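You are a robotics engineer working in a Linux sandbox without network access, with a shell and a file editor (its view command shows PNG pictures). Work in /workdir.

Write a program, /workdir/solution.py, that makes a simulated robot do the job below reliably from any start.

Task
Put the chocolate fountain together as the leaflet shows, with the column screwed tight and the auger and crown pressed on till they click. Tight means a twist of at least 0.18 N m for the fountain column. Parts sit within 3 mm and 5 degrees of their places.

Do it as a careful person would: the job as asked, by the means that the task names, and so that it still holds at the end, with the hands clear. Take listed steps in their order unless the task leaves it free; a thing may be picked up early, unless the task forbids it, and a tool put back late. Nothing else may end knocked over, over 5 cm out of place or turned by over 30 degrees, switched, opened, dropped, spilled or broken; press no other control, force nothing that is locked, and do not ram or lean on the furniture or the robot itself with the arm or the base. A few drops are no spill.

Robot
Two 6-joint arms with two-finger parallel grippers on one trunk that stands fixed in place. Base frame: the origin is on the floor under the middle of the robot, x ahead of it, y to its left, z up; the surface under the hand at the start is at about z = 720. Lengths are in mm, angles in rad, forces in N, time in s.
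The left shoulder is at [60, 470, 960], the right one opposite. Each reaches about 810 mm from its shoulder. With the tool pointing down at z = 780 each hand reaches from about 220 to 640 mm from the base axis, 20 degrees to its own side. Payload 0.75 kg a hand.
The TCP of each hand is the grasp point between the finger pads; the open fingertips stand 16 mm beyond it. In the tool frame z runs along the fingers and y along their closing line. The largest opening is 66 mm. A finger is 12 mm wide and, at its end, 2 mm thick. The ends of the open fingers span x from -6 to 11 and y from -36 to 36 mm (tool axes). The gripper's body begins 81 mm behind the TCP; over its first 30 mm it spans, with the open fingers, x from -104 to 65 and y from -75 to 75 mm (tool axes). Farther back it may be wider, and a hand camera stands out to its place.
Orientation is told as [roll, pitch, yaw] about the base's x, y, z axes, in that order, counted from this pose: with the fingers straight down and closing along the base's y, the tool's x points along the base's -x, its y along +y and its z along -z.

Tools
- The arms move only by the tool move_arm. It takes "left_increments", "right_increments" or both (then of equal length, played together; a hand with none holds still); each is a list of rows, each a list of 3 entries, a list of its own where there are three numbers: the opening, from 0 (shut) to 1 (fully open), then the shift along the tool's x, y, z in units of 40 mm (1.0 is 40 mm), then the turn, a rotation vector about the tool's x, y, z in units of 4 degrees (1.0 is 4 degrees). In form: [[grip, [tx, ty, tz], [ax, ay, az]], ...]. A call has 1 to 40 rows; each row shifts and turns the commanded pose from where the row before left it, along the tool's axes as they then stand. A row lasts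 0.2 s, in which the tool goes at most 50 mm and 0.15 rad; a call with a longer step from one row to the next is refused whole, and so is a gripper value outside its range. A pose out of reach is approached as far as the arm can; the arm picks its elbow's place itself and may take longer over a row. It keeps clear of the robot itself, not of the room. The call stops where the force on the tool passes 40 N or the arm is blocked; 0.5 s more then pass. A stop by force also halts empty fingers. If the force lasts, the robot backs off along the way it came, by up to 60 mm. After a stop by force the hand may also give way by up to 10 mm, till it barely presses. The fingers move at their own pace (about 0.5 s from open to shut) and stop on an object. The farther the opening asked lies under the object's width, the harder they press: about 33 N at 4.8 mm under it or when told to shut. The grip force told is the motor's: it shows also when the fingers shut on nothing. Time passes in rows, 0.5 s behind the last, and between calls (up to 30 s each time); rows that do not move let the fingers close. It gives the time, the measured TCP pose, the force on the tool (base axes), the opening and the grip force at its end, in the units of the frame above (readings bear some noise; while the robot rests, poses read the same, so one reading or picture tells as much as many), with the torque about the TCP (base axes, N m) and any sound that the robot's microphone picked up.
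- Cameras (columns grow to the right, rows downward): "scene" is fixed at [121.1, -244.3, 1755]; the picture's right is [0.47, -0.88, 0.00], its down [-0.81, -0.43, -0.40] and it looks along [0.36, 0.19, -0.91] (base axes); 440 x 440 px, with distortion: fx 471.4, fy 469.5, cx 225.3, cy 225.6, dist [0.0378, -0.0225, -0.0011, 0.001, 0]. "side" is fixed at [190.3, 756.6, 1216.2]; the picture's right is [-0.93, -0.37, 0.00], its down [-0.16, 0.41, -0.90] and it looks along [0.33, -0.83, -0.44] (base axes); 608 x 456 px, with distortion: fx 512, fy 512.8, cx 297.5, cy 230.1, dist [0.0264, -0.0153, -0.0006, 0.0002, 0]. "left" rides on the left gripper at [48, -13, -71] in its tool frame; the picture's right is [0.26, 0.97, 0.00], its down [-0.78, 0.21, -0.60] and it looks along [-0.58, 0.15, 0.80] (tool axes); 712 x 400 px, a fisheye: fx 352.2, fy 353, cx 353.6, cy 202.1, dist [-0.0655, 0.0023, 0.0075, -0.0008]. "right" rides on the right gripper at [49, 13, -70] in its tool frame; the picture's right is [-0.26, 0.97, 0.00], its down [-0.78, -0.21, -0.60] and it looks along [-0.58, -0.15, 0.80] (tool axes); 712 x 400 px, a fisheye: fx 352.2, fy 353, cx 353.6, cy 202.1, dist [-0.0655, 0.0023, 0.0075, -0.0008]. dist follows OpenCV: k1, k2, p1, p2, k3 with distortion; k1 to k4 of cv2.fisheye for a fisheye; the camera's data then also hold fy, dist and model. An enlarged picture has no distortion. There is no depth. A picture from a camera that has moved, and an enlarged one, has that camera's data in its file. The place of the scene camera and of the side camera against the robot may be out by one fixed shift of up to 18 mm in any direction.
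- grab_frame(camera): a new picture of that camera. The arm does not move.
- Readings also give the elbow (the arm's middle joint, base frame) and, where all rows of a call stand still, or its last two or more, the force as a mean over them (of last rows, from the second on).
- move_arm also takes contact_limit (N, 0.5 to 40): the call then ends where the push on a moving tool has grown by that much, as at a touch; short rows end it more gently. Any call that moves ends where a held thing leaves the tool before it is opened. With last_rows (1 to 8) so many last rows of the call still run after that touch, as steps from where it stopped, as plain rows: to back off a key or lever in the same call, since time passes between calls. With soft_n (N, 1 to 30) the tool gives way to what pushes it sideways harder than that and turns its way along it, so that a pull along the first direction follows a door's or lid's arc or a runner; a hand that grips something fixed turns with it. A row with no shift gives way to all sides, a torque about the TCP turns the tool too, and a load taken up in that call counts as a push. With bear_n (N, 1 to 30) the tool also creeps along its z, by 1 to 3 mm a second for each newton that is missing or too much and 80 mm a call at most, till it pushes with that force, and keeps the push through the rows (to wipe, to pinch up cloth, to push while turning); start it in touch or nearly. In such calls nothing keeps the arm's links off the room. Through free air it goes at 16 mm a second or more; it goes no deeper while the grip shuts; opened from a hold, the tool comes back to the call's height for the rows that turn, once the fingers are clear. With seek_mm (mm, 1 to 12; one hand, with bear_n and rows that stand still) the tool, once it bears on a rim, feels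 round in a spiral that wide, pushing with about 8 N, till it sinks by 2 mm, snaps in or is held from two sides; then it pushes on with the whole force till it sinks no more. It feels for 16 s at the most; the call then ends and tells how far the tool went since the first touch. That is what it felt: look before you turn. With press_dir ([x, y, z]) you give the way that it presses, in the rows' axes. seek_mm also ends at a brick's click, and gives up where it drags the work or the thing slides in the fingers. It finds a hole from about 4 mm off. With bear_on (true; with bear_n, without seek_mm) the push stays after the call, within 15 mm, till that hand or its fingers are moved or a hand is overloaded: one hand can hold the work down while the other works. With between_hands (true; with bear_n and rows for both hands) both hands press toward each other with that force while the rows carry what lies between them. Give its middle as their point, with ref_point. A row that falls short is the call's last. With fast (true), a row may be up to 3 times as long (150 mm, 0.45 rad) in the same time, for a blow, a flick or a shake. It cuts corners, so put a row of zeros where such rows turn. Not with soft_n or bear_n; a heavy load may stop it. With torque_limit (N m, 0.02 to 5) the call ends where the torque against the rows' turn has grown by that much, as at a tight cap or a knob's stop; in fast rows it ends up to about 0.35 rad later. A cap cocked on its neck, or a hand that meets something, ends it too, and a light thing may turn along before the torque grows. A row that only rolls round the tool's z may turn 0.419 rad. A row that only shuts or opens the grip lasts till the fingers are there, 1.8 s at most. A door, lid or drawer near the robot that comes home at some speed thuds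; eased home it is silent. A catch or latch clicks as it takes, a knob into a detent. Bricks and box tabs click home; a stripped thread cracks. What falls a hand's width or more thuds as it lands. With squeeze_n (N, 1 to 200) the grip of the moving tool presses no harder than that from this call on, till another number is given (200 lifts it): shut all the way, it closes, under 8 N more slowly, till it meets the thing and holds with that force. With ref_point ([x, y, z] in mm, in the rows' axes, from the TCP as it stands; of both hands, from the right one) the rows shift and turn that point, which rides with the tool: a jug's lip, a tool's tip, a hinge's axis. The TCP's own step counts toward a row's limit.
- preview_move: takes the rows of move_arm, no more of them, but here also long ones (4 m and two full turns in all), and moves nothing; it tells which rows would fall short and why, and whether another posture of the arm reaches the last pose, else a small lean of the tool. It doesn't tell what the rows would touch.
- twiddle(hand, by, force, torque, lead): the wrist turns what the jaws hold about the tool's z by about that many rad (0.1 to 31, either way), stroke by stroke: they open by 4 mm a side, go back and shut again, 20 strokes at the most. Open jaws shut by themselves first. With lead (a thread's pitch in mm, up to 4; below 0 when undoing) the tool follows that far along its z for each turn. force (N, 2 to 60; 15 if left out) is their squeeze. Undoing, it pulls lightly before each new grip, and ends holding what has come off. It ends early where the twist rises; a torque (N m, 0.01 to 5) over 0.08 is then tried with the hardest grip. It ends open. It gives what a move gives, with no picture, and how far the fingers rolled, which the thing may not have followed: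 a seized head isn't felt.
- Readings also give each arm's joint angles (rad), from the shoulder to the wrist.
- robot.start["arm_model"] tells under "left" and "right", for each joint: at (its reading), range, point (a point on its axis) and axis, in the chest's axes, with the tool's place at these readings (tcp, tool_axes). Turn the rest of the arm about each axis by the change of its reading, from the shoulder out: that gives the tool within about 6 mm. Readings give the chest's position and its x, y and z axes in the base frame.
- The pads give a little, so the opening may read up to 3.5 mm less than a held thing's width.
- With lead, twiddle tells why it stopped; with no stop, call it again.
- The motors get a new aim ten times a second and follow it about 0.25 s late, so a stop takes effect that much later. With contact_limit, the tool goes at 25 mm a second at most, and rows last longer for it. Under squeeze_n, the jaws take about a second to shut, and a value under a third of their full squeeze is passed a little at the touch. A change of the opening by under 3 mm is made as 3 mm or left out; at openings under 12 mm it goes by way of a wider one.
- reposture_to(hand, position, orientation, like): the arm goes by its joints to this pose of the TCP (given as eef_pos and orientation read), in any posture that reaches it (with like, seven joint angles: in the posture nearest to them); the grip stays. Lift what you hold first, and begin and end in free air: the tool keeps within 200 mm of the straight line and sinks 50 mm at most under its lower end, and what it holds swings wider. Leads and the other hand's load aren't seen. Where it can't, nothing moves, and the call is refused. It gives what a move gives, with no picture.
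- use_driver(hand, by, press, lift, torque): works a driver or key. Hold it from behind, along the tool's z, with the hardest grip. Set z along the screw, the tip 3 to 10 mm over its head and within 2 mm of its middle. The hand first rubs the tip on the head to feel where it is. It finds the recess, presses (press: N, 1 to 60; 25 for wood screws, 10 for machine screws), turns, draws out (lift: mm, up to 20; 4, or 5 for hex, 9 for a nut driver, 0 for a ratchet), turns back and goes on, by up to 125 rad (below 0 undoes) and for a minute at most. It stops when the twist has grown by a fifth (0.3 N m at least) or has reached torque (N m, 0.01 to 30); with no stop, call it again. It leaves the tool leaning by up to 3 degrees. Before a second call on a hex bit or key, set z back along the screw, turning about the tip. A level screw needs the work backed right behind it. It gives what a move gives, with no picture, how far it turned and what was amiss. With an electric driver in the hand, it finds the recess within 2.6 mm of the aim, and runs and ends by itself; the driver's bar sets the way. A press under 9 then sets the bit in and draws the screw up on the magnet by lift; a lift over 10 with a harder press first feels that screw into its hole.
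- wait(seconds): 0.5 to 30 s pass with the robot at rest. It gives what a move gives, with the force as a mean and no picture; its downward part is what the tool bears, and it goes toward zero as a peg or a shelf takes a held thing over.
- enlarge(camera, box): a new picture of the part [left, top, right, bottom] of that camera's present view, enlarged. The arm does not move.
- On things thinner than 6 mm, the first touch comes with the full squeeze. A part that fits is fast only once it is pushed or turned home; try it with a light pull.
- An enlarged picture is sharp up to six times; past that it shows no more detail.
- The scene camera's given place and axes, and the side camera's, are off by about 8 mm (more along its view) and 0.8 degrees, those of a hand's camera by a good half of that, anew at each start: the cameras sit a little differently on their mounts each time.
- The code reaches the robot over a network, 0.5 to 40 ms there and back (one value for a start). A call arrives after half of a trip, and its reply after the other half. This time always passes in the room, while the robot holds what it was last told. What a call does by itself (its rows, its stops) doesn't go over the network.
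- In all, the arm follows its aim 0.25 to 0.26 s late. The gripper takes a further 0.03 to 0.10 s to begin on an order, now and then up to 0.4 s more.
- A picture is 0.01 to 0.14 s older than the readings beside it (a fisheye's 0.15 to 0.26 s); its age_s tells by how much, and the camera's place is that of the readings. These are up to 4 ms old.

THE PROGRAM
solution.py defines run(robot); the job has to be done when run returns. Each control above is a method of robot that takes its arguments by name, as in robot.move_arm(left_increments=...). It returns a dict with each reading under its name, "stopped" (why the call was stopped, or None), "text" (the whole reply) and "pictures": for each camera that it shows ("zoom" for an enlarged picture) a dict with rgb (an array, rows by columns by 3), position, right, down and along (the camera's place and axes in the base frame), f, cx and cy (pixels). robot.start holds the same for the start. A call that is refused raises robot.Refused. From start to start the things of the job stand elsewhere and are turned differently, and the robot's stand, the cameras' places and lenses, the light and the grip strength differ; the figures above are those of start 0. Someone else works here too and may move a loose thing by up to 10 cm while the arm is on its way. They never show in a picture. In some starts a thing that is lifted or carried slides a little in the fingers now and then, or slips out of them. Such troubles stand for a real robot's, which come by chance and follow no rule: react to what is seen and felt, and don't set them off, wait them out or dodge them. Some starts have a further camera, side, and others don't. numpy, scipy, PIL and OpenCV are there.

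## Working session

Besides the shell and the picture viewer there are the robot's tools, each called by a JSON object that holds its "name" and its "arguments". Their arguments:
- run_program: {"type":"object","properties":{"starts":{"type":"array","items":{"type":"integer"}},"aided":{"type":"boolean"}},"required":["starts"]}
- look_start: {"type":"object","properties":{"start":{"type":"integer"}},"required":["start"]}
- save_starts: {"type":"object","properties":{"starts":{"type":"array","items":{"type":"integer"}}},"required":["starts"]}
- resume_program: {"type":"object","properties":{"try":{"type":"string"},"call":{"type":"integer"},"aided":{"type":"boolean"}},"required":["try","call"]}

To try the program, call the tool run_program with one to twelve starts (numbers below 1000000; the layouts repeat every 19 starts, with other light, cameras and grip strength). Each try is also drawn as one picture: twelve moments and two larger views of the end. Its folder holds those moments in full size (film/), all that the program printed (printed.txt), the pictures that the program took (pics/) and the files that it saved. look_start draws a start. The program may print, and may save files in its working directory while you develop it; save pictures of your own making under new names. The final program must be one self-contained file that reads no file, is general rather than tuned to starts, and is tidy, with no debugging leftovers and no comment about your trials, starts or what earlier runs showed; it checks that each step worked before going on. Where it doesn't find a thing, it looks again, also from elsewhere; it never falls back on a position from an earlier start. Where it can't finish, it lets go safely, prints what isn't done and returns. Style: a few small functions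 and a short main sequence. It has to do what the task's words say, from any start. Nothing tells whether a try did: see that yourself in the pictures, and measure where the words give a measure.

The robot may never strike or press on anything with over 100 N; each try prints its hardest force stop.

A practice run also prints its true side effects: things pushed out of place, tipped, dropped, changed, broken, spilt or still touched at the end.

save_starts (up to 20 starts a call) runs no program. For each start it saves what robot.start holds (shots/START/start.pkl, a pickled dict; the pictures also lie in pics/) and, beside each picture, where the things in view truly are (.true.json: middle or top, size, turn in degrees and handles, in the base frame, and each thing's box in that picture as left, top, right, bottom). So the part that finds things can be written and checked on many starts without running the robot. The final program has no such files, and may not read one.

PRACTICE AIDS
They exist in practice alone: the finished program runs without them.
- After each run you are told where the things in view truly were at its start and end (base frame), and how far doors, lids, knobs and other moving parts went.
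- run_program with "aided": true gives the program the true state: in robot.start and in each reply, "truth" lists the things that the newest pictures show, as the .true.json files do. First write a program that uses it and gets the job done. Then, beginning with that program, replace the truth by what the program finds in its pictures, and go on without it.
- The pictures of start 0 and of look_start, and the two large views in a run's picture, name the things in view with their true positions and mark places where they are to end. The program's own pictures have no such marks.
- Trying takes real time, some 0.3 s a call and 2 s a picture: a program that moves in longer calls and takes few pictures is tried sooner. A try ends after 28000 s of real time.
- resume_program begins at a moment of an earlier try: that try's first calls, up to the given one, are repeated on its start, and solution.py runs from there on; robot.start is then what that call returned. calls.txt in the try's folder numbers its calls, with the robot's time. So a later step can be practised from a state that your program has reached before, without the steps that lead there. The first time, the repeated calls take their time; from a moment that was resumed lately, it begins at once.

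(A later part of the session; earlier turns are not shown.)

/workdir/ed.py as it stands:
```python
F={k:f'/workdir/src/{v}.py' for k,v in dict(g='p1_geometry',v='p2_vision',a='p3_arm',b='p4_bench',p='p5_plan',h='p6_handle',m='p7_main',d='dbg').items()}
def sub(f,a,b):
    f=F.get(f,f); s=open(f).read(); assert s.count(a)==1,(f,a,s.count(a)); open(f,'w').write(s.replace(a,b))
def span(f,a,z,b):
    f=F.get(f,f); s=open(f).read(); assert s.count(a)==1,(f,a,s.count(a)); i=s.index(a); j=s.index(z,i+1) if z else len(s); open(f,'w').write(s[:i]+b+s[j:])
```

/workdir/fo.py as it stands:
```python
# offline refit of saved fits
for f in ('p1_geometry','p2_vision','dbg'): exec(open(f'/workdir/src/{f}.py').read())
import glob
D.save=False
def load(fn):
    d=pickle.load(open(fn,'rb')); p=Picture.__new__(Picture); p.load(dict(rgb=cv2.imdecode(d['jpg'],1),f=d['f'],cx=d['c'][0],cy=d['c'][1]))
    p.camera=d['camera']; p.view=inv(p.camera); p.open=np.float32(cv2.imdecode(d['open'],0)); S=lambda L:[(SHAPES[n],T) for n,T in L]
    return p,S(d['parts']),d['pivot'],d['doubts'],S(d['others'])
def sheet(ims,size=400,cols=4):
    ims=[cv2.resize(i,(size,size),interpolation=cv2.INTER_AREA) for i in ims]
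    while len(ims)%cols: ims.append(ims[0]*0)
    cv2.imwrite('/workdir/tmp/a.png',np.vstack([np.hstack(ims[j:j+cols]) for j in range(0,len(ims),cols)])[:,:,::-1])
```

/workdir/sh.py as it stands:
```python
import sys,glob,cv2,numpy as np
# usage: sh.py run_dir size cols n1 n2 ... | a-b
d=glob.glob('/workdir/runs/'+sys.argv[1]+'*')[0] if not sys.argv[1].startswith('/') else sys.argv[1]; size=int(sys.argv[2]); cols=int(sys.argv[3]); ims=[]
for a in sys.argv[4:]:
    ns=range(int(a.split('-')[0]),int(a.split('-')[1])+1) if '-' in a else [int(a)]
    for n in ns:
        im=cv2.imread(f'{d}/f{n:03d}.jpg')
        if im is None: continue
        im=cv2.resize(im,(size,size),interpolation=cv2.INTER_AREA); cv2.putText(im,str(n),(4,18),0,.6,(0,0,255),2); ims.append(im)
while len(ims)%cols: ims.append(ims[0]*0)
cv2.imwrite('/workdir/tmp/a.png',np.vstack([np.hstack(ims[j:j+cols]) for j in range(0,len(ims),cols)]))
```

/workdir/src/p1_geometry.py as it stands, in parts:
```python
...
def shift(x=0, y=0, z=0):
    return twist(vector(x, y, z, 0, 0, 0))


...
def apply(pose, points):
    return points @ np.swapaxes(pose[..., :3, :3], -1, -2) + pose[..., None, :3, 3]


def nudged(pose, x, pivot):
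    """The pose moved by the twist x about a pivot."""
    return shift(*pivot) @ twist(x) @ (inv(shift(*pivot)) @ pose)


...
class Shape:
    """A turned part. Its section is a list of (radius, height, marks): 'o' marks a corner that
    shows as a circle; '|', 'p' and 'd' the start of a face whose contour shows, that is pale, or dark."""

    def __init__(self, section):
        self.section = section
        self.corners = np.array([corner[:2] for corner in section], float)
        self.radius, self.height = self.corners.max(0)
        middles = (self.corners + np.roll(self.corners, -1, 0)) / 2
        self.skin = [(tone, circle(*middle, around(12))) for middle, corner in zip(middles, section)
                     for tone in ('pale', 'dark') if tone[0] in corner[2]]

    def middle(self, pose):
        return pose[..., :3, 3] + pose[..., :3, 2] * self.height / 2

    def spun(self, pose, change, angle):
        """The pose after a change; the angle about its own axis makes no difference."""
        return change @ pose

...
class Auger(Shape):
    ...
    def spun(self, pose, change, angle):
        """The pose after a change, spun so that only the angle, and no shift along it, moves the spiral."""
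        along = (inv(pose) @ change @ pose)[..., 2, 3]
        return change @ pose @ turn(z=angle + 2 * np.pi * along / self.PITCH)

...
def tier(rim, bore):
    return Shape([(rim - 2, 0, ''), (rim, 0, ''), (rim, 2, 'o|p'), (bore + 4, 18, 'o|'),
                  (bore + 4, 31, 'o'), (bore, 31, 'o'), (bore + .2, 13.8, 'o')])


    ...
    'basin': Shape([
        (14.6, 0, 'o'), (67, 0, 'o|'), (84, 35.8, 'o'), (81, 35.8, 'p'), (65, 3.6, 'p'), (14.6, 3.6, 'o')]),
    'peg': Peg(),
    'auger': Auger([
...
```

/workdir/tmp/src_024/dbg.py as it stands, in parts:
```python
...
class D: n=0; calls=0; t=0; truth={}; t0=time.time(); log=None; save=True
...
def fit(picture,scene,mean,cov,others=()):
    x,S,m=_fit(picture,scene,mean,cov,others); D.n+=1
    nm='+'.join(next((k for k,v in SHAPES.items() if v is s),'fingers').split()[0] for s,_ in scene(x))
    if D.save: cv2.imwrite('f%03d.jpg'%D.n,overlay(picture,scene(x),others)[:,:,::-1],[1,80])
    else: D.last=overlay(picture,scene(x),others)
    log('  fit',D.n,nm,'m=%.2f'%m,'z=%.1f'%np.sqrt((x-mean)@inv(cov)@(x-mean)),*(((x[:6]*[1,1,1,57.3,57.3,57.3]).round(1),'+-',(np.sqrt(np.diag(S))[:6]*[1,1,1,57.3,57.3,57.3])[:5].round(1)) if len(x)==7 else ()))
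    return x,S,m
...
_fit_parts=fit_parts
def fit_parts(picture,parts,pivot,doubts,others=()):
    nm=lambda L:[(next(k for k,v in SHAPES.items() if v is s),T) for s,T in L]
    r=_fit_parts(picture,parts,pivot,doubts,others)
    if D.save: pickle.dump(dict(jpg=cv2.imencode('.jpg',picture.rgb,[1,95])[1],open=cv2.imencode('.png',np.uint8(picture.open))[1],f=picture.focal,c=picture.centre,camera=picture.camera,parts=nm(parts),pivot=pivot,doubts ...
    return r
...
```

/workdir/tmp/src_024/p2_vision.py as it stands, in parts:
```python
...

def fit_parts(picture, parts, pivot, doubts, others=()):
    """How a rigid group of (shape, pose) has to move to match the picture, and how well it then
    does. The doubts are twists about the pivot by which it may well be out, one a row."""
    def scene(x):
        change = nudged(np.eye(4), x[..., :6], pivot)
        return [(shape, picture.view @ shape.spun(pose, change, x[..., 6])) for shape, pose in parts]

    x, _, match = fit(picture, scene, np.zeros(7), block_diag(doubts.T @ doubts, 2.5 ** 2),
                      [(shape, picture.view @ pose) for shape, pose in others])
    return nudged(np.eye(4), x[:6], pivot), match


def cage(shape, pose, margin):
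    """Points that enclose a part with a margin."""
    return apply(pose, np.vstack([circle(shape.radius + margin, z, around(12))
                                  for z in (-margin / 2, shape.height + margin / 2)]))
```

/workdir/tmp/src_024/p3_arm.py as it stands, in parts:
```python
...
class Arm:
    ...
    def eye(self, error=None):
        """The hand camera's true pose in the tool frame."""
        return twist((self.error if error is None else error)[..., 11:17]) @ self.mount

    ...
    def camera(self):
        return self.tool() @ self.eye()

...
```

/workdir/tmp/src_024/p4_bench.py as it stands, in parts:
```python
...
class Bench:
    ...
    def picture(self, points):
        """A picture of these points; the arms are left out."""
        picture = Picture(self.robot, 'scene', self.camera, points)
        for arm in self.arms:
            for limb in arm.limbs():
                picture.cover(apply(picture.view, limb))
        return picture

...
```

{"name": "run_program", "arguments": {"starts": [40,41,42,43,45,46,47,49], "aided": true}}

```text
start 40: the program ran to its end; ended at 879 s after 699 calls; force stops 0; side effects: none; picture: runs/024_start40/film.png
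truly, at the start (base frame, mm): fountain base middle [368.0, 52.0, 765.0], turned 1.0 degrees; fountain basin middle [454.0, -361.0, 738.0], turned 96.0 degrees; large fountain tier middle [391.0, -176.0, 735.0], turned 124.0 degrees; middle fountain tier middle [584.0, 5.0, 735.0], turned 45.0 degrees; small fountain tier middle [585.0, 144.0, 735.0], turned 129.0 degrees; fountain auger middle [658.0, -440.0, 790.0], turned 97.0 degrees; fountain column middle [566.0, -197.0, 742.0], turned -149.0 degrees; fountain crown middle [389.0, 231.0, 732.0], turned 142.0 degrees; wide stock bag middle [396.0, 456.0, 760.0], turned 90.0 degrees
truly, at the end (base frame, mm): fountain base middle [367.0, 53.0, 765.0], turned 0.0 degrees; fountain basin middle [367.0, 53.0, 798.0], turned -153.0 degrees; large fountain tier middle [368.0, 53.0, 833.0], turned -174.0 degrees; middle fountain tier middle [367.0, 53.0, 861.0], turned 42.0 degrees; small fountain tier middle [368.0, 53.0, 887.0], turned 105.0 degrees; fountain auger middle [367.0, 53.0, 852.0], turned 157.0 degrees; fountain column middle [367.0, 53.0, 850.0], turned -72.0 degrees; fountain crown middle [367.0, 53.0, 919.0], turned 124.0 degrees; tub lid middle [331.0, 697.0, 774.0], turned 131.0 degrees; food tub middle [331.0, 697.0, 746.0], turned 131.0 degrees
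The fountain is assembled.

start 41: the program ran to its end; ended at 1027 s after 817 calls; force stops 0; side effects: none; picture: runs/024_start41/film.png
truly, at the start (base frame, mm): fountain base middle [507.0, 192.0, 765.0], turned -103.0 degrees; fountain basin middle [368.0, 3.0, 738.0], turned -125.0 degrees; large fountain tier middle [359.0, 280.0, 735.0], turned 172.0 degrees; middle fountain tier middle [580.0, 399.0, 735.0], turned -33.0 degrees; small fountain tier middle [640.0, 166.0, 735.0], turned 75.0 degrees; fountain auger middle [571.0, -144.0, 790.0], turned 96.0 degrees; fountain column middle [421.0, -176.0, 742.0], turned -110.0 degrees; fountain crown middle [463.0, 515.0, 732.0], turned 93.0 degrees; drying peg middle [571.0, -144.0, 733.0], turned 96.0 degrees
truly, at the end (base frame, mm): fountain base middle [506.0, 192.0, 765.0], turned -103.0 degrees; fountain basin middle [507.0, 193.0, 798.0], turned -150.0 degrees; large fountain tier middle [506.0, 191.0, 833.0], turned -159.0 degrees; middle fountain tier middle [507.0, 191.0, 861.0], turned -45.0 degrees; small fountain tier middle [507.0, 191.0, 887.0], turned -141.0 degrees; fountain auger middle [506.0, 192.0, 852.0], turned 164.0 degrees; fountain column middle [506.0, 192.0, 850.0], turned -74.0 degrees; fountain crown middle [506.0, 192.0, 919.0], turned 47.0 degrees
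The fountain is assembled.

start 42: the program ran to its end; ended at 1222 s after 948 calls; force stops 0; side effects: none; picture: runs/024_start42/film.png
truly, at the start (base frame, mm): fountain base middle [677.0, -141.0, 765.0], turned 43.0 degrees; fountain basin middle [525.0, -414.0, 738.0], turned -25.0 degrees; large fountain tier middle [405.0, -46.0, 735.0], turned -153.0 degrees; middle fountain tier middle [563.0, 30.0, 735.0], turned 90.0 degrees; small fountain tier middle [547.0, 189.0, 735.0], turned -2.0 degrees; fountain auger middle [741.0, -439.0, 790.0], turned 82.0 degrees; fountain column middle [500.0, -227.0, 742.0], turned 31.0 degrees; fountain crown middle [377.0, 134.0, 732.0], turned 132.0 degrees
truly, at the end (base frame, mm): fountain base middle [677.0, -142.0, 765.0], turned 43.0 degrees; fountain basin middle [677.0, -141.0, 798.0], turned -85.0 degrees; large fountain tier middle [677.0, -141.0, 833.0], turned -76.0 degrees; middle fountain tier middle [677.0, -142.0, 861.0], turned 63.0 degrees; small fountain tier middle [677.0, -141.0, 887.0], turned -4.0 degrees; fountain auger middle [677.0, -142.0, 852.0], turned 124.0 degrees; fountain column middle [677.0, -142.0, 850.0], turned 167.0 degrees; fountain crown middle [677.0, -142.0, 919.0], turned 121.0 degrees; tub lid middle [304.0, 643.0, 774.0], turned 137.0 degrees; food tub middle [304.0, 643.0, 746.0], turned 137.0 degrees
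put_on: stopped in row 7 (right hand): the held thing left the tool; the commanded pose is now the measured one
put_on: stopped in row 5 (right hand): the held thing left the tool; the commanded pose is now the measured one
The fountain is assembled.

start 43: the program ran to its end; ended at 1074 s after 890 calls; force stops 0; side effects: none; picture: runs/024_start43/film.png
truly, at the start (base frame, mm): fountain base middle [558.0, -98.0, 765.0], turned 25.0 degrees; fountain basin middle [362.0, -372.0, 738.0], turned 76.0 degrees; large fountain tier middle [348.0, -54.0, 735.0], turned -145.0 degrees; middle fountain tier middle [518.0, 160.0, 735.0], turned 86.0 degrees; small fountain tier middle [445.0, 278.0, 735.0], turned 15.0 degrees; fountain auger middle [654.0, -309.0, 790.0], turned 75.0 degrees; fountain column middle [612.0, -437.0, 742.0], turned 146.0 degrees; fountain crown middle [346.0, 130.0, 732.0], turned 27.0 degrees
truly, at the end (base frame, mm): fountain base middle [558.0, -98.0, 765.0], turned 25.0 degrees; fountain basin middle [558.0, -97.0, 798.0], turned 50.0 degrees; large fountain tier middle [559.0, -98.0, 833.0], turned 158.0 degrees; middle fountain tier middle [558.0, -98.0, 861.0], turned 71.0 degrees; small fountain tier middle [558.0, -98.0, 887.0], turned -65.0 degrees; fountain auger middle [558.0, -98.0, 852.0], turned 77.0 degrees; fountain column middle [558.0, -98.0, 850.0], turned -95.0 degrees; fountain crown middle [558.0, -98.0, 919.0], turned -8.0 degrees; tub lid middle [411.0, 722.0, 774.0], turned 124.0 degrees; food tub middle [411.0, 722.0, 746.0], turned 124.0 degrees
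The fountain is assembled.

start 45: the program ran to its end; ended at 992 s after 775 calls; force stops 0; side effects: none; picture: runs/024_start45/film.png
truly, at the start (base frame, mm): fountain base middle [552.0, -23.0, 765.0], turned -118.0 degrees; fountain basin middle [389.0, -312.0, 738.0], turned -107.0 degrees; large fountain tier middle [573.0, 201.0, 735.0], turned -86.0 degrees; middle fountain tier middle [406.0, 237.0, 735.0], turned -40.0 degrees; small fountain tier middle [345.0, -5.0, 735.0], turned -62.0 degrees; fountain auger middle [591.0, -315.0, 790.0], turned 81.0 degrees; fountain column middle [608.0, -221.0, 742.0], turned -12.0 degrees; fountain crown middle [361.0, 370.0, 732.0], turned 116.0 degrees; drying peg middle [591.0, -315.0, 733.0], turned 81.0 degrees
truly, at the end (base frame, mm): fountain base middle [553.0, -29.0, 765.0], turned -123.0 degrees; fountain basin middle [552.0, -28.0, 798.0], turned -143.0 degrees; large fountain tier middle [553.0, -29.0, 833.0], turned -153.0 degrees; middle fountain tier middle [552.0, -29.0, 861.0], turned -152.0 degrees; small fountain tier middle [553.0, -29.0, 887.0], turned -131.0 degrees; fountain auger middle [553.0, -29.0, 852.0], turned 75.0 degrees; fountain column middle [553.0, -29.0, 850.0], turned 172.0 degrees; fountain crown middle [553.0, -29.0, 919.0], turned -47.0 degrees; tub lid middle [320.0, 799.0, 774.0], turned 130.0 degrees; food tub middle [320.0, 799.0, 746.0], turned 130.0 degrees; green tea sachet middle [359.0, 715.0, 723.0], turned 114.0 degrees
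The fountain is assembled.

start 46: the program ran to its end; ended at 865 s after 685 calls; force stops 0; side effects: none; picture: runs/024_start46/film.png
truly, at the start (base frame, mm): fountain base middle [384.0, -165.0, 765.0], turned 0.0 degrees; fountain basin middle [373.0, -386.0, 738.0], turned 145.0 degrees; large fountain tier middle [456.0, 58.0, 735.0], turned -180.0 degrees; middle fountain tier middle [585.0, -47.0, 735.0], turned -15.0 degrees; small fountain tier middle [638.0, 123.0, 735.0], turned -53.0 degrees; fountain auger middle [616.0, -439.0, 790.0], turned 91.0 degrees; fountain column middle [619.0, -196.0, 742.0], turned -168.0 degrees; fountain crown middle [450.0, 190.0, 732.0], turned 40.0 degrees; drying peg middle [616.0, -439.0, 733.0], turned 91.0 degrees
truly, at the end (base frame, mm): fountain base middle [384.0, -166.0, 765.0], turned -2.0 degrees; fountain basin middle [384.0, -165.0, 798.0], turned 171.0 degrees; large fountain tier middle [384.0, -166.0, 833.0], turned 130.0 degrees; middle fountain tier middle [383.0, -166.0, 861.0], turned 16.0 degrees; small fountain tier middle [383.0, -166.0, 887.0], turned -51.0 degrees; fountain auger middle [384.0, -166.0, 852.0], turned 129.0 degrees; fountain column middle [384.0, -166.0, 850.0], turned 118.0 degrees; fountain crown middle [384.0, -166.0, 919.0], turned 106.0 degrees; tub lid middle [451.0, 723.0, 774.0], turned 122.0 degrees
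The fountain is assembled.

start 47: the program ran to its end; ended at 1115 s after 915 calls; force stops 0; side effects: none; picture: runs/024_start47/film.png
truly, at the start (base frame, mm): fountain base middle [611.0, 51.0, 765.0], turned 76.0 degrees; fountain basin middle [378.0, -180.0, 738.0], turned 165.0 degrees; large fountain tier middle [413.0, 159.0, 735.0], turned -171.0 degrees; middle fountain tier middle [627.0, 226.0, 735.0], turned 84.0 degrees; small fountain tier middle [582.0, 353.0, 735.0], turned -35.0 degrees; fountain auger middle [644.0, -169.0, 790.0], turned 131.0 degrees; fountain column middle [546.0, -191.0, 742.0], turned 45.0 degrees; fountain crown middle [403.0, 395.0, 732.0], turned 80.0 degrees; drying peg middle [644.0, -169.0, 733.0], turned 131.0 degrees; wide stock bag middle [430.0, 656.0, 760.0], turned 88.0 degrees
truly, at the end (base frame, mm): fountain base middle [605.0, 49.0, 765.0], turned 70.0 degrees; fountain basin middle [605.0, 50.0, 798.0], turned -133.0 degrees; large fountain tier middle [604.0, 49.0, 833.0], turned 80.0 degrees; middle fountain tier middle [604.0, 49.0, 861.0], turned 134.0 degrees; small fountain tier middle [605.0, 50.0, 887.0], turned -148.0 degrees; fountain auger middle [605.0, 49.0, 852.0], turned -147.0 degrees; fountain column middle [605.0, 49.0, 850.0], turned -167.0 degrees; fountain crown middle [605.0, 49.0, 919.0], turned 170.0 degrees; tub lid middle [373.0, 899.0, 774.0], turned 129.0 degrees; wide stock bag middle [430.0, 656.0, 760.0], turned 88.0 degrees
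The fountain is assembled.

start 49: the program ran to its end; ended at 942 s after 736 calls; force stops 0; side effects: none; picture: runs/024_start49/film.png
truly, at the start (base frame, mm): fountain base middle [444.0, -68.0, 765.0], turned -166.0 degrees; fountain basin middle [393.0, -330.0, 738.0], turned 83.0 degrees; large fountain tier middle [334.0, 130.0, 735.0], turned 122.0 degrees; middle fountain tier middle [634.0, -54.0, 735.0], turned 79.0 degrees; small fountain tier middle [586.0, 111.0, 735.0], turned 168.0 degrees; fountain auger middle [543.0, -243.0, 790.0], turned 112.0 degrees; fountain column middle [664.0, -287.0, 742.0], turned 93.0 degrees; fountain crown middle [526.0, 251.0, 732.0], turned 140.0 degrees; drying peg middle [543.0, -243.0, 733.0], turned 112.0 degrees
truly, at the end (base frame, mm): fountain base middle [443.0, -69.0, 765.0], turned -166.0 degrees; fountain basin middle [443.0, -68.0, 798.0], turned 133.0 degrees; large fountain tier middle [443.0, -68.0, 833.0], turned 103.0 degrees; middle fountain tier middle [443.0, -69.0, 861.0], turned 57.0 degrees; small fountain tier middle [443.0, -69.0, 887.0], turned 112.0 degrees; fountain auger middle [443.0, -69.0, 852.0], turned 138.0 degrees; fountain column middle [443.0, -69.0, 850.0], turned -35.0 degrees; fountain crown middle [443.0, -69.0, 919.0], turned 44.0 degrees; tub lid middle [352.0, 779.0, 774.0], turned 128.0 degrees; food tub middle [352.0, 779.0, 746.0], turned 128.0 degrees
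The fountain is assembled.
```

```bash
cd /workdir; rm -rf tmp/src_024; cp -r src tmp/src_024; ./sm 024 40 41 42 43 45 46 47 49 | grep -v END; for s in 40 41 42 43 45 46 47 49; do echo == $s; ./lg 024_start$s SCREW 4000 | grep -E "stroke|left [-0-9]|SCREW" | grep -v PLAN | sed -E 's/^\[[^]]*\] //' > /tmp/x; head -2 /tmp/x; tail -5 /tmp/x; grep -c stroke /tmp/x; done
```

```text
== 40
== 41
== 42
[187 295s] >> {stopped: stopped in row 7 right hand): the held thing left the tool; the commanded pose is now the measured one,stopped in row 7 right hand): the held thing left the tool; the commanded
[187 295s] MISHAP take stopped in row 7 right hand): the held thing left the tool; the commanded pose is now the measured one
[659 877s] >> {stopped: stopped in row 5 right hand): the held thing left the tool; the commanded pose is now the measured one,stopped in row 5 right hand): the held thing left the tool; the commanded
[659 877s] MISHAP carry stopped in row 5 right hand): the held thing left the tool; the commanded pose is now the measured one
== 43
== 45
== 46
== 47
[824 984s] survey lost [basin]
[909 1081s] survey lost [basin]
== 49
== 40
SCREW left 0.83 tilt 0 180
left 5.8 (856,296,([368,52,765],0,1))
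left 0 (850,294,([368,53,765],0,1))
stroke True 11 26 42 56 n 4 sd0.17 o 34.8
left 0 (850,289,([368,53,765],0,0))
stroke True 23 25 34 48 n 4 sd0.10 o 35.1
left 0 (850,288,([367,53,765],0,0))
6
== 41
SCREW left 0.83 tilt 0 180
left 5.5 (856,36,([507,192,765],0,-103))
left 0 (850,39,([506,192,765],0,-103))
stroke True 6 5 3 22 27 22 34 48 n 8 sd0.15 o 35.4
left 0 (850,29,([506,192,765],0,-103))
stroke True 38 40 n 2 sd0.01 o 35.1
left 0 (850,29,([506,192,765],0,-103))
6
== 42
SCREW right 2.33 tilt 50 60
left 5.9 (856,132,([676,-142,765],0,43))
left 0.5 (850,176,([677,-142,765],0,43))
stroke True 2 8 1 6 8 -1 0 9 6 10 9 32 40 53 n 23 sd0.13 o 35.0
left 0.1 (850,124,([677,-142,765],0,43))
stroke True 47 39 n 2 sd0.04 o 35.2
left 0 (850,124,([677,-142,765],0,43))
13
== 43
SCREW right 1.22 tilt 30 108
left 5.7 (856,248,([558,-98,765],0,25))
left 1.2 (851,313,([558,-98,765],0,25))
stroke True -5 0 -3 0 -1 -6 2 1 7 20 29 18 35 44 n 24 sd0.13 o 35.4
left 0.5 (850,241,([558,-98,765],0,25))
stroke True 51 63 n 2 sd0.06 o 35.1
left 0.2 (850,240,([558,-98,765],0,25))
8
== 45
SCREW right 1.53 tilt 40 84
left 5.6 (856,303,([552,-23,765],0,-118))
left 0 (850,347,([553,-26,765],0,-120))
stroke True 10 9 5 9 2 6 -5 0 14 3 11 29 43 52 n 23 sd0.14 o 34.8
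left 0 (850,296,([553,-26,765],0,-121))
stroke True 32 32 31 35 49 n 5 sd0.07 o 35.4
left 0 (850,295,([553,-29,765],0,-123))
10
== 46
SCREW right 0.83 tilt 0 180
left 5.8 (856,126,([384,-165,765],0,0))
left 0 (850,122,([384,-165,765],0,0))
stroke True 27 44 n 2 sd0.08 o 35.0
left 0 (850,120,([384,-165,765],0,-1))
stroke True 38 46 n 2 sd0.04 o 35.0
left 0 (850,120,([384,-166,765],0,-2))
6
== 47
SCREW left 2.09 tilt 40 60
left 5.8 (856,132,([611,51,765],0,76))
left 0.0 (850,185,([609,51,765],0,75))
stroke True -3 0 -1 -3 3 5 9 10 10 7 12 15 40 54 n 24 sd0.13 o 35.1
left 0 (850,125,([609,51,765],0,75))
stroke True 12 20 19 19 36 45 n 6 sd0.11 o 35.2
left 0 (850,123,([605,49,765],0,70))
13
== 49
SCREW right 0.89 tilt 0 180
left 5.6 (856,138,([444,-68,765],0,-166))
left 0 (850,141,([443,-68,765],0,-166))
stroke True 11 7 10 30 50 n 5 sd0.16 o 34.8
left 0 (850,132,([443,-68,765],0,-166))
stroke True 34 36 26 38 45 n 5 sd0.06 o 35.2
left 0 (850,131,([443,-69,765],0,-166))
6
```

```bash
cd /workdir; ./lg 024_start47 "FITTED middle" 400 | grep -v sink | grep -E "fit [0-9]+ base|lost|FITTED" | cut -c1-120 | head -30; n=$(./lg 024_start47 "FITTED small" 400 | grep -m1 -oE "fit [0-9]+" | cut -d' ' -f2); python3 sh.py 024_start47 450 3 $n $((n+2)) $((n+3))
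```

```text
[733 903s] FITTED middle tier True [0. 0. 0.] 0.0 [-1. 0. -0.] 0
[736 912s] fit 178 base+basin+auger+column+large+middle m=0.69 z=0.5 [0.2 -0.5 0.4 -0. 0. 0.]
[739 912s] survey lost []
[756 946s] fit 188 base+basin+auger+column+large+middle m=0.64 z=0.6 [0.5 0.3 0.3 0.1 -0. 0.]
[792 975s] FITTED small tier True [0. 0. 0.] 0.0 [0. 1. -0.] 0
[795 984s] fit 194 base+basin+auger+column+large+middle+small m=0.60 z=0.4 [0.5 -0. 0.1 0. -0. 0.]
[798 984s] fit 196 base+basin+auger+column+large+middle+small m=0.61 z=0.6 [-1.5 -0.4 0. 0. -0. 0.]
[799 984s] fit 197 base+basin+auger+column+large+middle+small m=0.03 z=0.2 [0.4 -0.6 -0. 0. -0. 0.]
[800 984s] fit 198 base+basin+auger+column+large+middle+small m=0.23 z=1.0 [0.9 0.4 -0. 0. -0. 0.]
[802 984s] fit 199 base+basin+auger+column+large+middle+small m=0.61 z=0.5 [-1.5 -0.4 0.1 0. -0. 0.]
[803 984s] fit 200 base+basin+auger+column+large+middle+small m=0.16 z=1.8 [-1.8 6.9 -0.1 -0. 0. 0.]
[804 984s] fit 201 base+basin+auger+column+large+middle+small m=0.10 z=0.2 [-0.6 -0.1 0.1 0. 0. 0.]
[806 984s] fit 202 base+basin+auger+column+large+middle+small m=0.61 z=0.5 [-1.5 -0.4 0. 0. -0. 0.]
[807 984s] fit 203 base+basin+auger+column+large+middle+small m=0.23 z=0.5 [0.7 1.7 -0.1 -0. 0. -0.]
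[808 984s] fit 204 base+basin+auger+column+large+middle+small m=0.05 z=0.7 [-1.9 -2.3 0. 0. -0. -0.]
[811 984s] fit 205 base+basin+auger+column+large+middle+small m=0.12 z=0.3 [-0.8 -0.2 0.1 0. 0. -0.]
[812 984s] fit 206 base+basin+auger+column+large+middle+small m=0.40 z=2.3 [7.6 5.5 0. -0. 0. 0.]
[814 984s] fit 207 base+basin+auger+column+large+middle+small m=0.20 z=0.7 [-2. -1.9 -0. -0. -0. 0.]
[815 984s] fit 208 base+basin+auger+column+large+middle+small m=0.24 z=1.9 [1.3 -7.1 0.3 0. 0. 0.]
[816 984s] fit 209 base+basin+auger+column+large+middle+small m=0.23 z=0.1 [-0.4 -0.1 -0. 0. 0. -0.]
[819 984s] fit 210 base+basin+auger+column+large+middle+small m=0.61 z=0.5 [-1.4 -0.4 0. 0. -0. 0.]
[821 984s] fit 211 base+basin+auger+column+large+middle+small m=0.61 z=0.5 [-1.5 -0.4 0. 0. -0. 0.]
[822 984s] fit 212 base+basin+auger+column+large+middle+small m=0.04 z=0.7 [-1.8 -2.3 0. 0. -0. -0.]
[823 984s] fit 213 base+basin+auger+column+large+middle+small m=0.06 z=0.2 [0.6 -0.3 0. 0. -0. -0.]
[824 984s] survey lost ['basin']
[829 1010s] fit 214 base+basin+auger+column+large+middle+small m=0.69 z=0.4 [1.4 -0.1 0.4 0. -0. -0.]
[847 1046s] fit 222 base+basin+auger+column+large+middle+small m=0.40 z=1.6 [-1.5 -0.5 0. 0. 0.2 -0.]
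[848 1046s] fit 223 base+basin+auger+column+large+middle+small m=0.56 z=1.0 [-0.3 -0.3 -0.4 0. -0.1 0.]
[879 1074s] FITTED crown True [0. 0. 0.] 0.0 [0. 0. -0.] 0
[881 1081s] fit 228 base+basin+auger+column+large+middle+small+crown m=0.60 z=0.4 [-0.7 -0.8 0.3 -0. 0. 0.]
```

View /workdir/tmp/a.png

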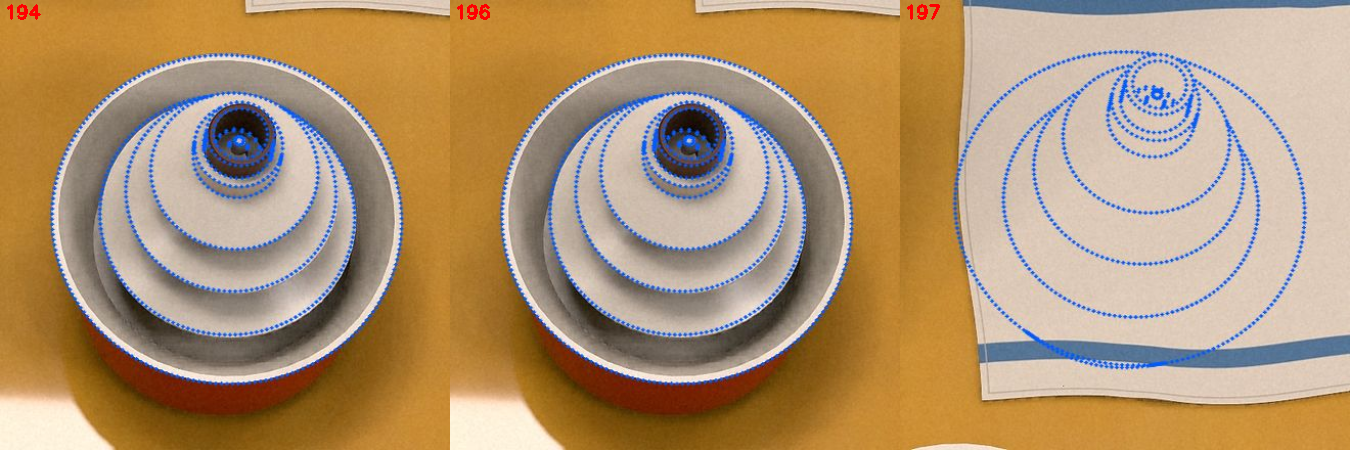

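```bash
cd /workdir; cat > /tmp/e.py <<'E'
exec(open('ed.py').read())
span('v','def fit_parts','def cage','''def fit_parts(picture, parts, pivot, doubts, others=()):
    """How a group of (shape, pose) has to move to match the picture, and how well it then does.
    The doubts are twists about the pivot by which it may well be out, one a row."""
    loose = [shape for shape, _ in parts[1:] if shape.play]

    def scene(x):
        change = nudged(np.eye(4), x[..., :6], pivot)
        aside = {shape: shift(x[..., 7 + 2 * k], x[..., 8 + 2 * k]) for k, shape in enumerate(loose)}
        return [(shape, picture.view @ shape.spun(pose @ aside.get(shape, np.eye(4)), change, x[..., 6]))
                for shape, pose in parts]

    covariance = block_diag(doubts.T @ doubts, 2.5 ** 2, *(np.eye(2) * shape.play ** 2 for shape in loose))
    x, _, match = fit(picture, scene, np.zeros(len(covariance)), covariance,
                      [(shape, picture.view @ pose) for shape, pose in others])
    return nudged(np.eye(4), x[:6], pivot), match


''')
sub('g','''that is pale, or dark."""

    def __init__(self, section):
        self.section = section''','''that is pale, or dark.
    Its play is how far it may well sit off the fountain's axis."""

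    def __init__(self, section, play=0):
        self.section, self.play = section, play''')
sub('g',"""(bore + .2, 13.8, 'o')])""","""(bore + .2, 13.8, 'o')], play=.5)""")
sub('g',"""        (14.6, 0, 'o'), (67, 0, 'o|'), (84, 35.8, 'o'), (81, 35.8, 'p'), (65, 3.6, 'p'), (14.6, 3.6, 'o')]),""",
"""        (14.6, 0, 'o'), (67, 0, 'o|'), (84, 35.8, 'o'), (81, 35.8, 'p'), (65, 3.6, 'p'),
        (14.6, 3.6, 'o')], play=.7),""")
sub('d',"if len(x)==7 else","if len(x)<20 else")
E
python3 /tmp/e.py; cat > t_grp.py <<'E'
exec(open('fo.py').read())
D.log=open('/dev/null','w')
for s in sys.argv[1:]:
  out=[]
  for fn in sorted(glob.glob(f'runs/024_start{s}/f*.pkl')):
    d=pickle.load(open(fn,'rb'))
    if len(d['parts'])<2: continue
    p,parts,pv,db,ot=load(fn); t=time.time(); ch,m=_fit_parts(p,parts,pv,db,ot); o='%s%d:%.0f>%.0f'%('S' if p.camera[2,3]>1500 else 'h',len(parts),100*d['r'][1],100*m)
    if len(db)==6 and d['r'][1]>.55:
        e=pickle.load(open(fn[:-7]+'%03d.pkl'%(int(fn[-7:-4])+1),'rb'))
        if e['r'][1]>.55 and db[0,0]>1: o+='(%.1f)'%norm((apply(e['r'][0],e['pivot'])-apply(ch,pv))[0,:2])
    if db[0,0]>1: out.append(o)
  print(s,*out[:34],flush=True)
E
(python3 t_grp.py 47 40 & python3 t_grp.py 42 43 46; wait)
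```

```text
42 S2:82>95 h2:85>93(0.3) S3:85>88 S3:85>90 S3:85>91 h3:91>89(0.0) S4:82>92 S4:72>94 h4:72>74(0.4) h4:79>83(0.0) S5:76>96 S5:76>96 h5:69>90(0.1) h5:91>92 S6:61>95 S6:60>95 S6:33>31 S6:28>31 S6:62>95 S6:24>22 S6:5>8 S6:61>95 S6:32>33 S6:3>7 S6:20>18 S6:16>21 S6:49>48 S6:19>19 S6:14>18 S6:27>28 S6:36>33 S6:23>22 S6:16>18 S6:60>95
47 S2:85>98 h2:70>91(0.2) S3:79>93 S3:73>94 h3:69>94(0.2) S4:76>92 S4:69>94 h4:44>84 S4:76>79 h4:53>62 S4:63>81(0.2) h4:74>86(0.0) S5:67>93 h5:69>92(0.0) h5:61>90 S6:69>95 h6:64>94(0.0) S7:60>91 S7:61>91 S7:3>5 S7:23>26 S7:61>91 S7:16>20 S7:10>12 S7:61>91 S7:23>24 S7:5>4 S7:12>14 S7:40>40 S7:20>22 S7:24>24 S7:23>27 S7:61>91 S7:61>91
43 S2:79>95 h2:76>96(0.4) S3:75>94 h3:98>99(0.0) S4:75>87 S4:71>88 h4:12>12 S4:84>83 h4:67>70(0.3) S5:73>89 S5:73>89 h5:34>60 S5:68>90 h5:56>78 S6:78>91 S6:78>90 h6:50>86 S6:76>95 S7:68>85 h7:59>84(0.2) S8:76>90
40 S2:90>97 h2:74>92(0.0) S3:85>90 h3:100>99 S4:79>87 S4:78>88 h4:24>24 S4:93>94 h4:68>72(0.5) S5:72>89 h5:69>89(0.1) h5:58>92 S6:80>88 h6:79>94 S7:63>82 h7:59>88(0.6) S8:76>90
46 S2:96>95 h2:84>87(0.0) S3:87>92 h3:80>87(0.1) S4:89>92 S4:88>92 h4:10>10 S4:92>91 h4:69>71(0.6) S5:82>93 h5:59>95 h5:69>86(0.1) S6:68>96 h6:75>92(0.1) S7:68>90 h7:66>83(0.6) S8:69>93
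```

```bash
cd /workdir; cat > t_stats.py <<'E'
import pickle,glob,sys,numpy as np,collections
S=collections.defaultdict(list)
for fn in sorted(sum((glob.glob(f'runs/{r}_start*/f*.pkl') for r in sys.argv[1:]),[])):
    d=pickle.load(open(fn,'rb')); n=d['parts'][0][0] if len(d['parts'])==1 else 'stack'
    k='scene' if d['camera'][2,3]>1500 else 'hand' if len(d['doubts'])==7 or n in('stack','base') else 'load'
    if k=='load' and np.linalg.norm(d['doubts'][0])>3: continue
    S[k,n].append((d['r'][1],fn[5:8]+'/'+fn.split('start')[1][:-4]))
for k,v in sorted(S.items()):
    v=sorted(v); m=np.array([a for a,_ in v]); print(*k,len(m),'med %.2f'%np.median(m),' '.join('%.0f'%(100*a) for a in m[(m>.4)&(m<.76)][:22]))
E
python3 t_stats.py 024
```

```text
hand auger 9 med 0.90 75
hand base 30 med 0.85 50 68 68 70 70
hand basin 16 med 0.97 
hand column 105 med 0.87 66 69 69 70 71 72 75
hand crown 8 med 0.98 
hand large tier 16 med 0.96 
hand middle tier 19 med 0.98 
hand small tier 19 med 0.98 
hand stack 75 med 0.69 40 44 50 53 54 56 58 59 59 59 59 59 61 61 64 64 64 65 66 67 68 68
load auger 27 med 0.88 74 76
load basin 39 med 0.95 66 68
load column 73 med 0.78 44 46 50 50 56 58 59 64 65 66 67 68 68 69 70 71 72 72 75 75 75 75
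load crown 24 med 0.97 
load large tier 42 med 0.96 
load middle tier 45 med 0.97 
load small tier 30 med 0.99 
scene auger 27 med 0.85 64 67 68 69 74 76
scene base 26 med 0.95 
scene basin 18 med 0.96 
scene column 53 med 0.81 42 44 57 62 62 68 70 70 70 71 71 74 75
scene crown 84 med 0.97 
scene large tier 59 med 0.97 
scene middle tier 68 med 0.99 
scene small tier 76 med 0.99 
scene stack 159 med 0.63 40 49 56 60 60 60 60 60 60 60 60 60 61 61 61 61 61 61 61 61 61 61
```

```bash
cd /workdir && wc -l src/*.py && cat mk mkd
```

```text
     1 src/blob.py
    54 src/dbg.py
    49 src/dbg2.py
    31 src/e1.py
    34 src/e10.py
    20 src/e11.py
    37 src/e2.py
    15 src/e3.py
    25 src/e4.py
    16 src/e5.py
    12 src/e6.py
    57 src/e7.py
    49 src/e8.py
    28 src/e9.py
    66 src/kin0.py
   239 src/p1_geometry.py
   198 src/p2_vision.py
   260 src/p3_arm.py
   303 src/p4_bench.py
   140 src/p5_plan.py
   192 src/p6_handle.py
   123 src/p7_main.py
  1949 total
#!/bin/bash
cd /workdir; : > solution.py; for f in "$@"; do cat src/$f.py >> solution.py; printf '\n\n' >> solution.py; done; python3 -m py_compile solution.py
./mk p1_geometry p2_vision p3_arm p4_bench p5_plan p6_handle p7_main "$@"
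```

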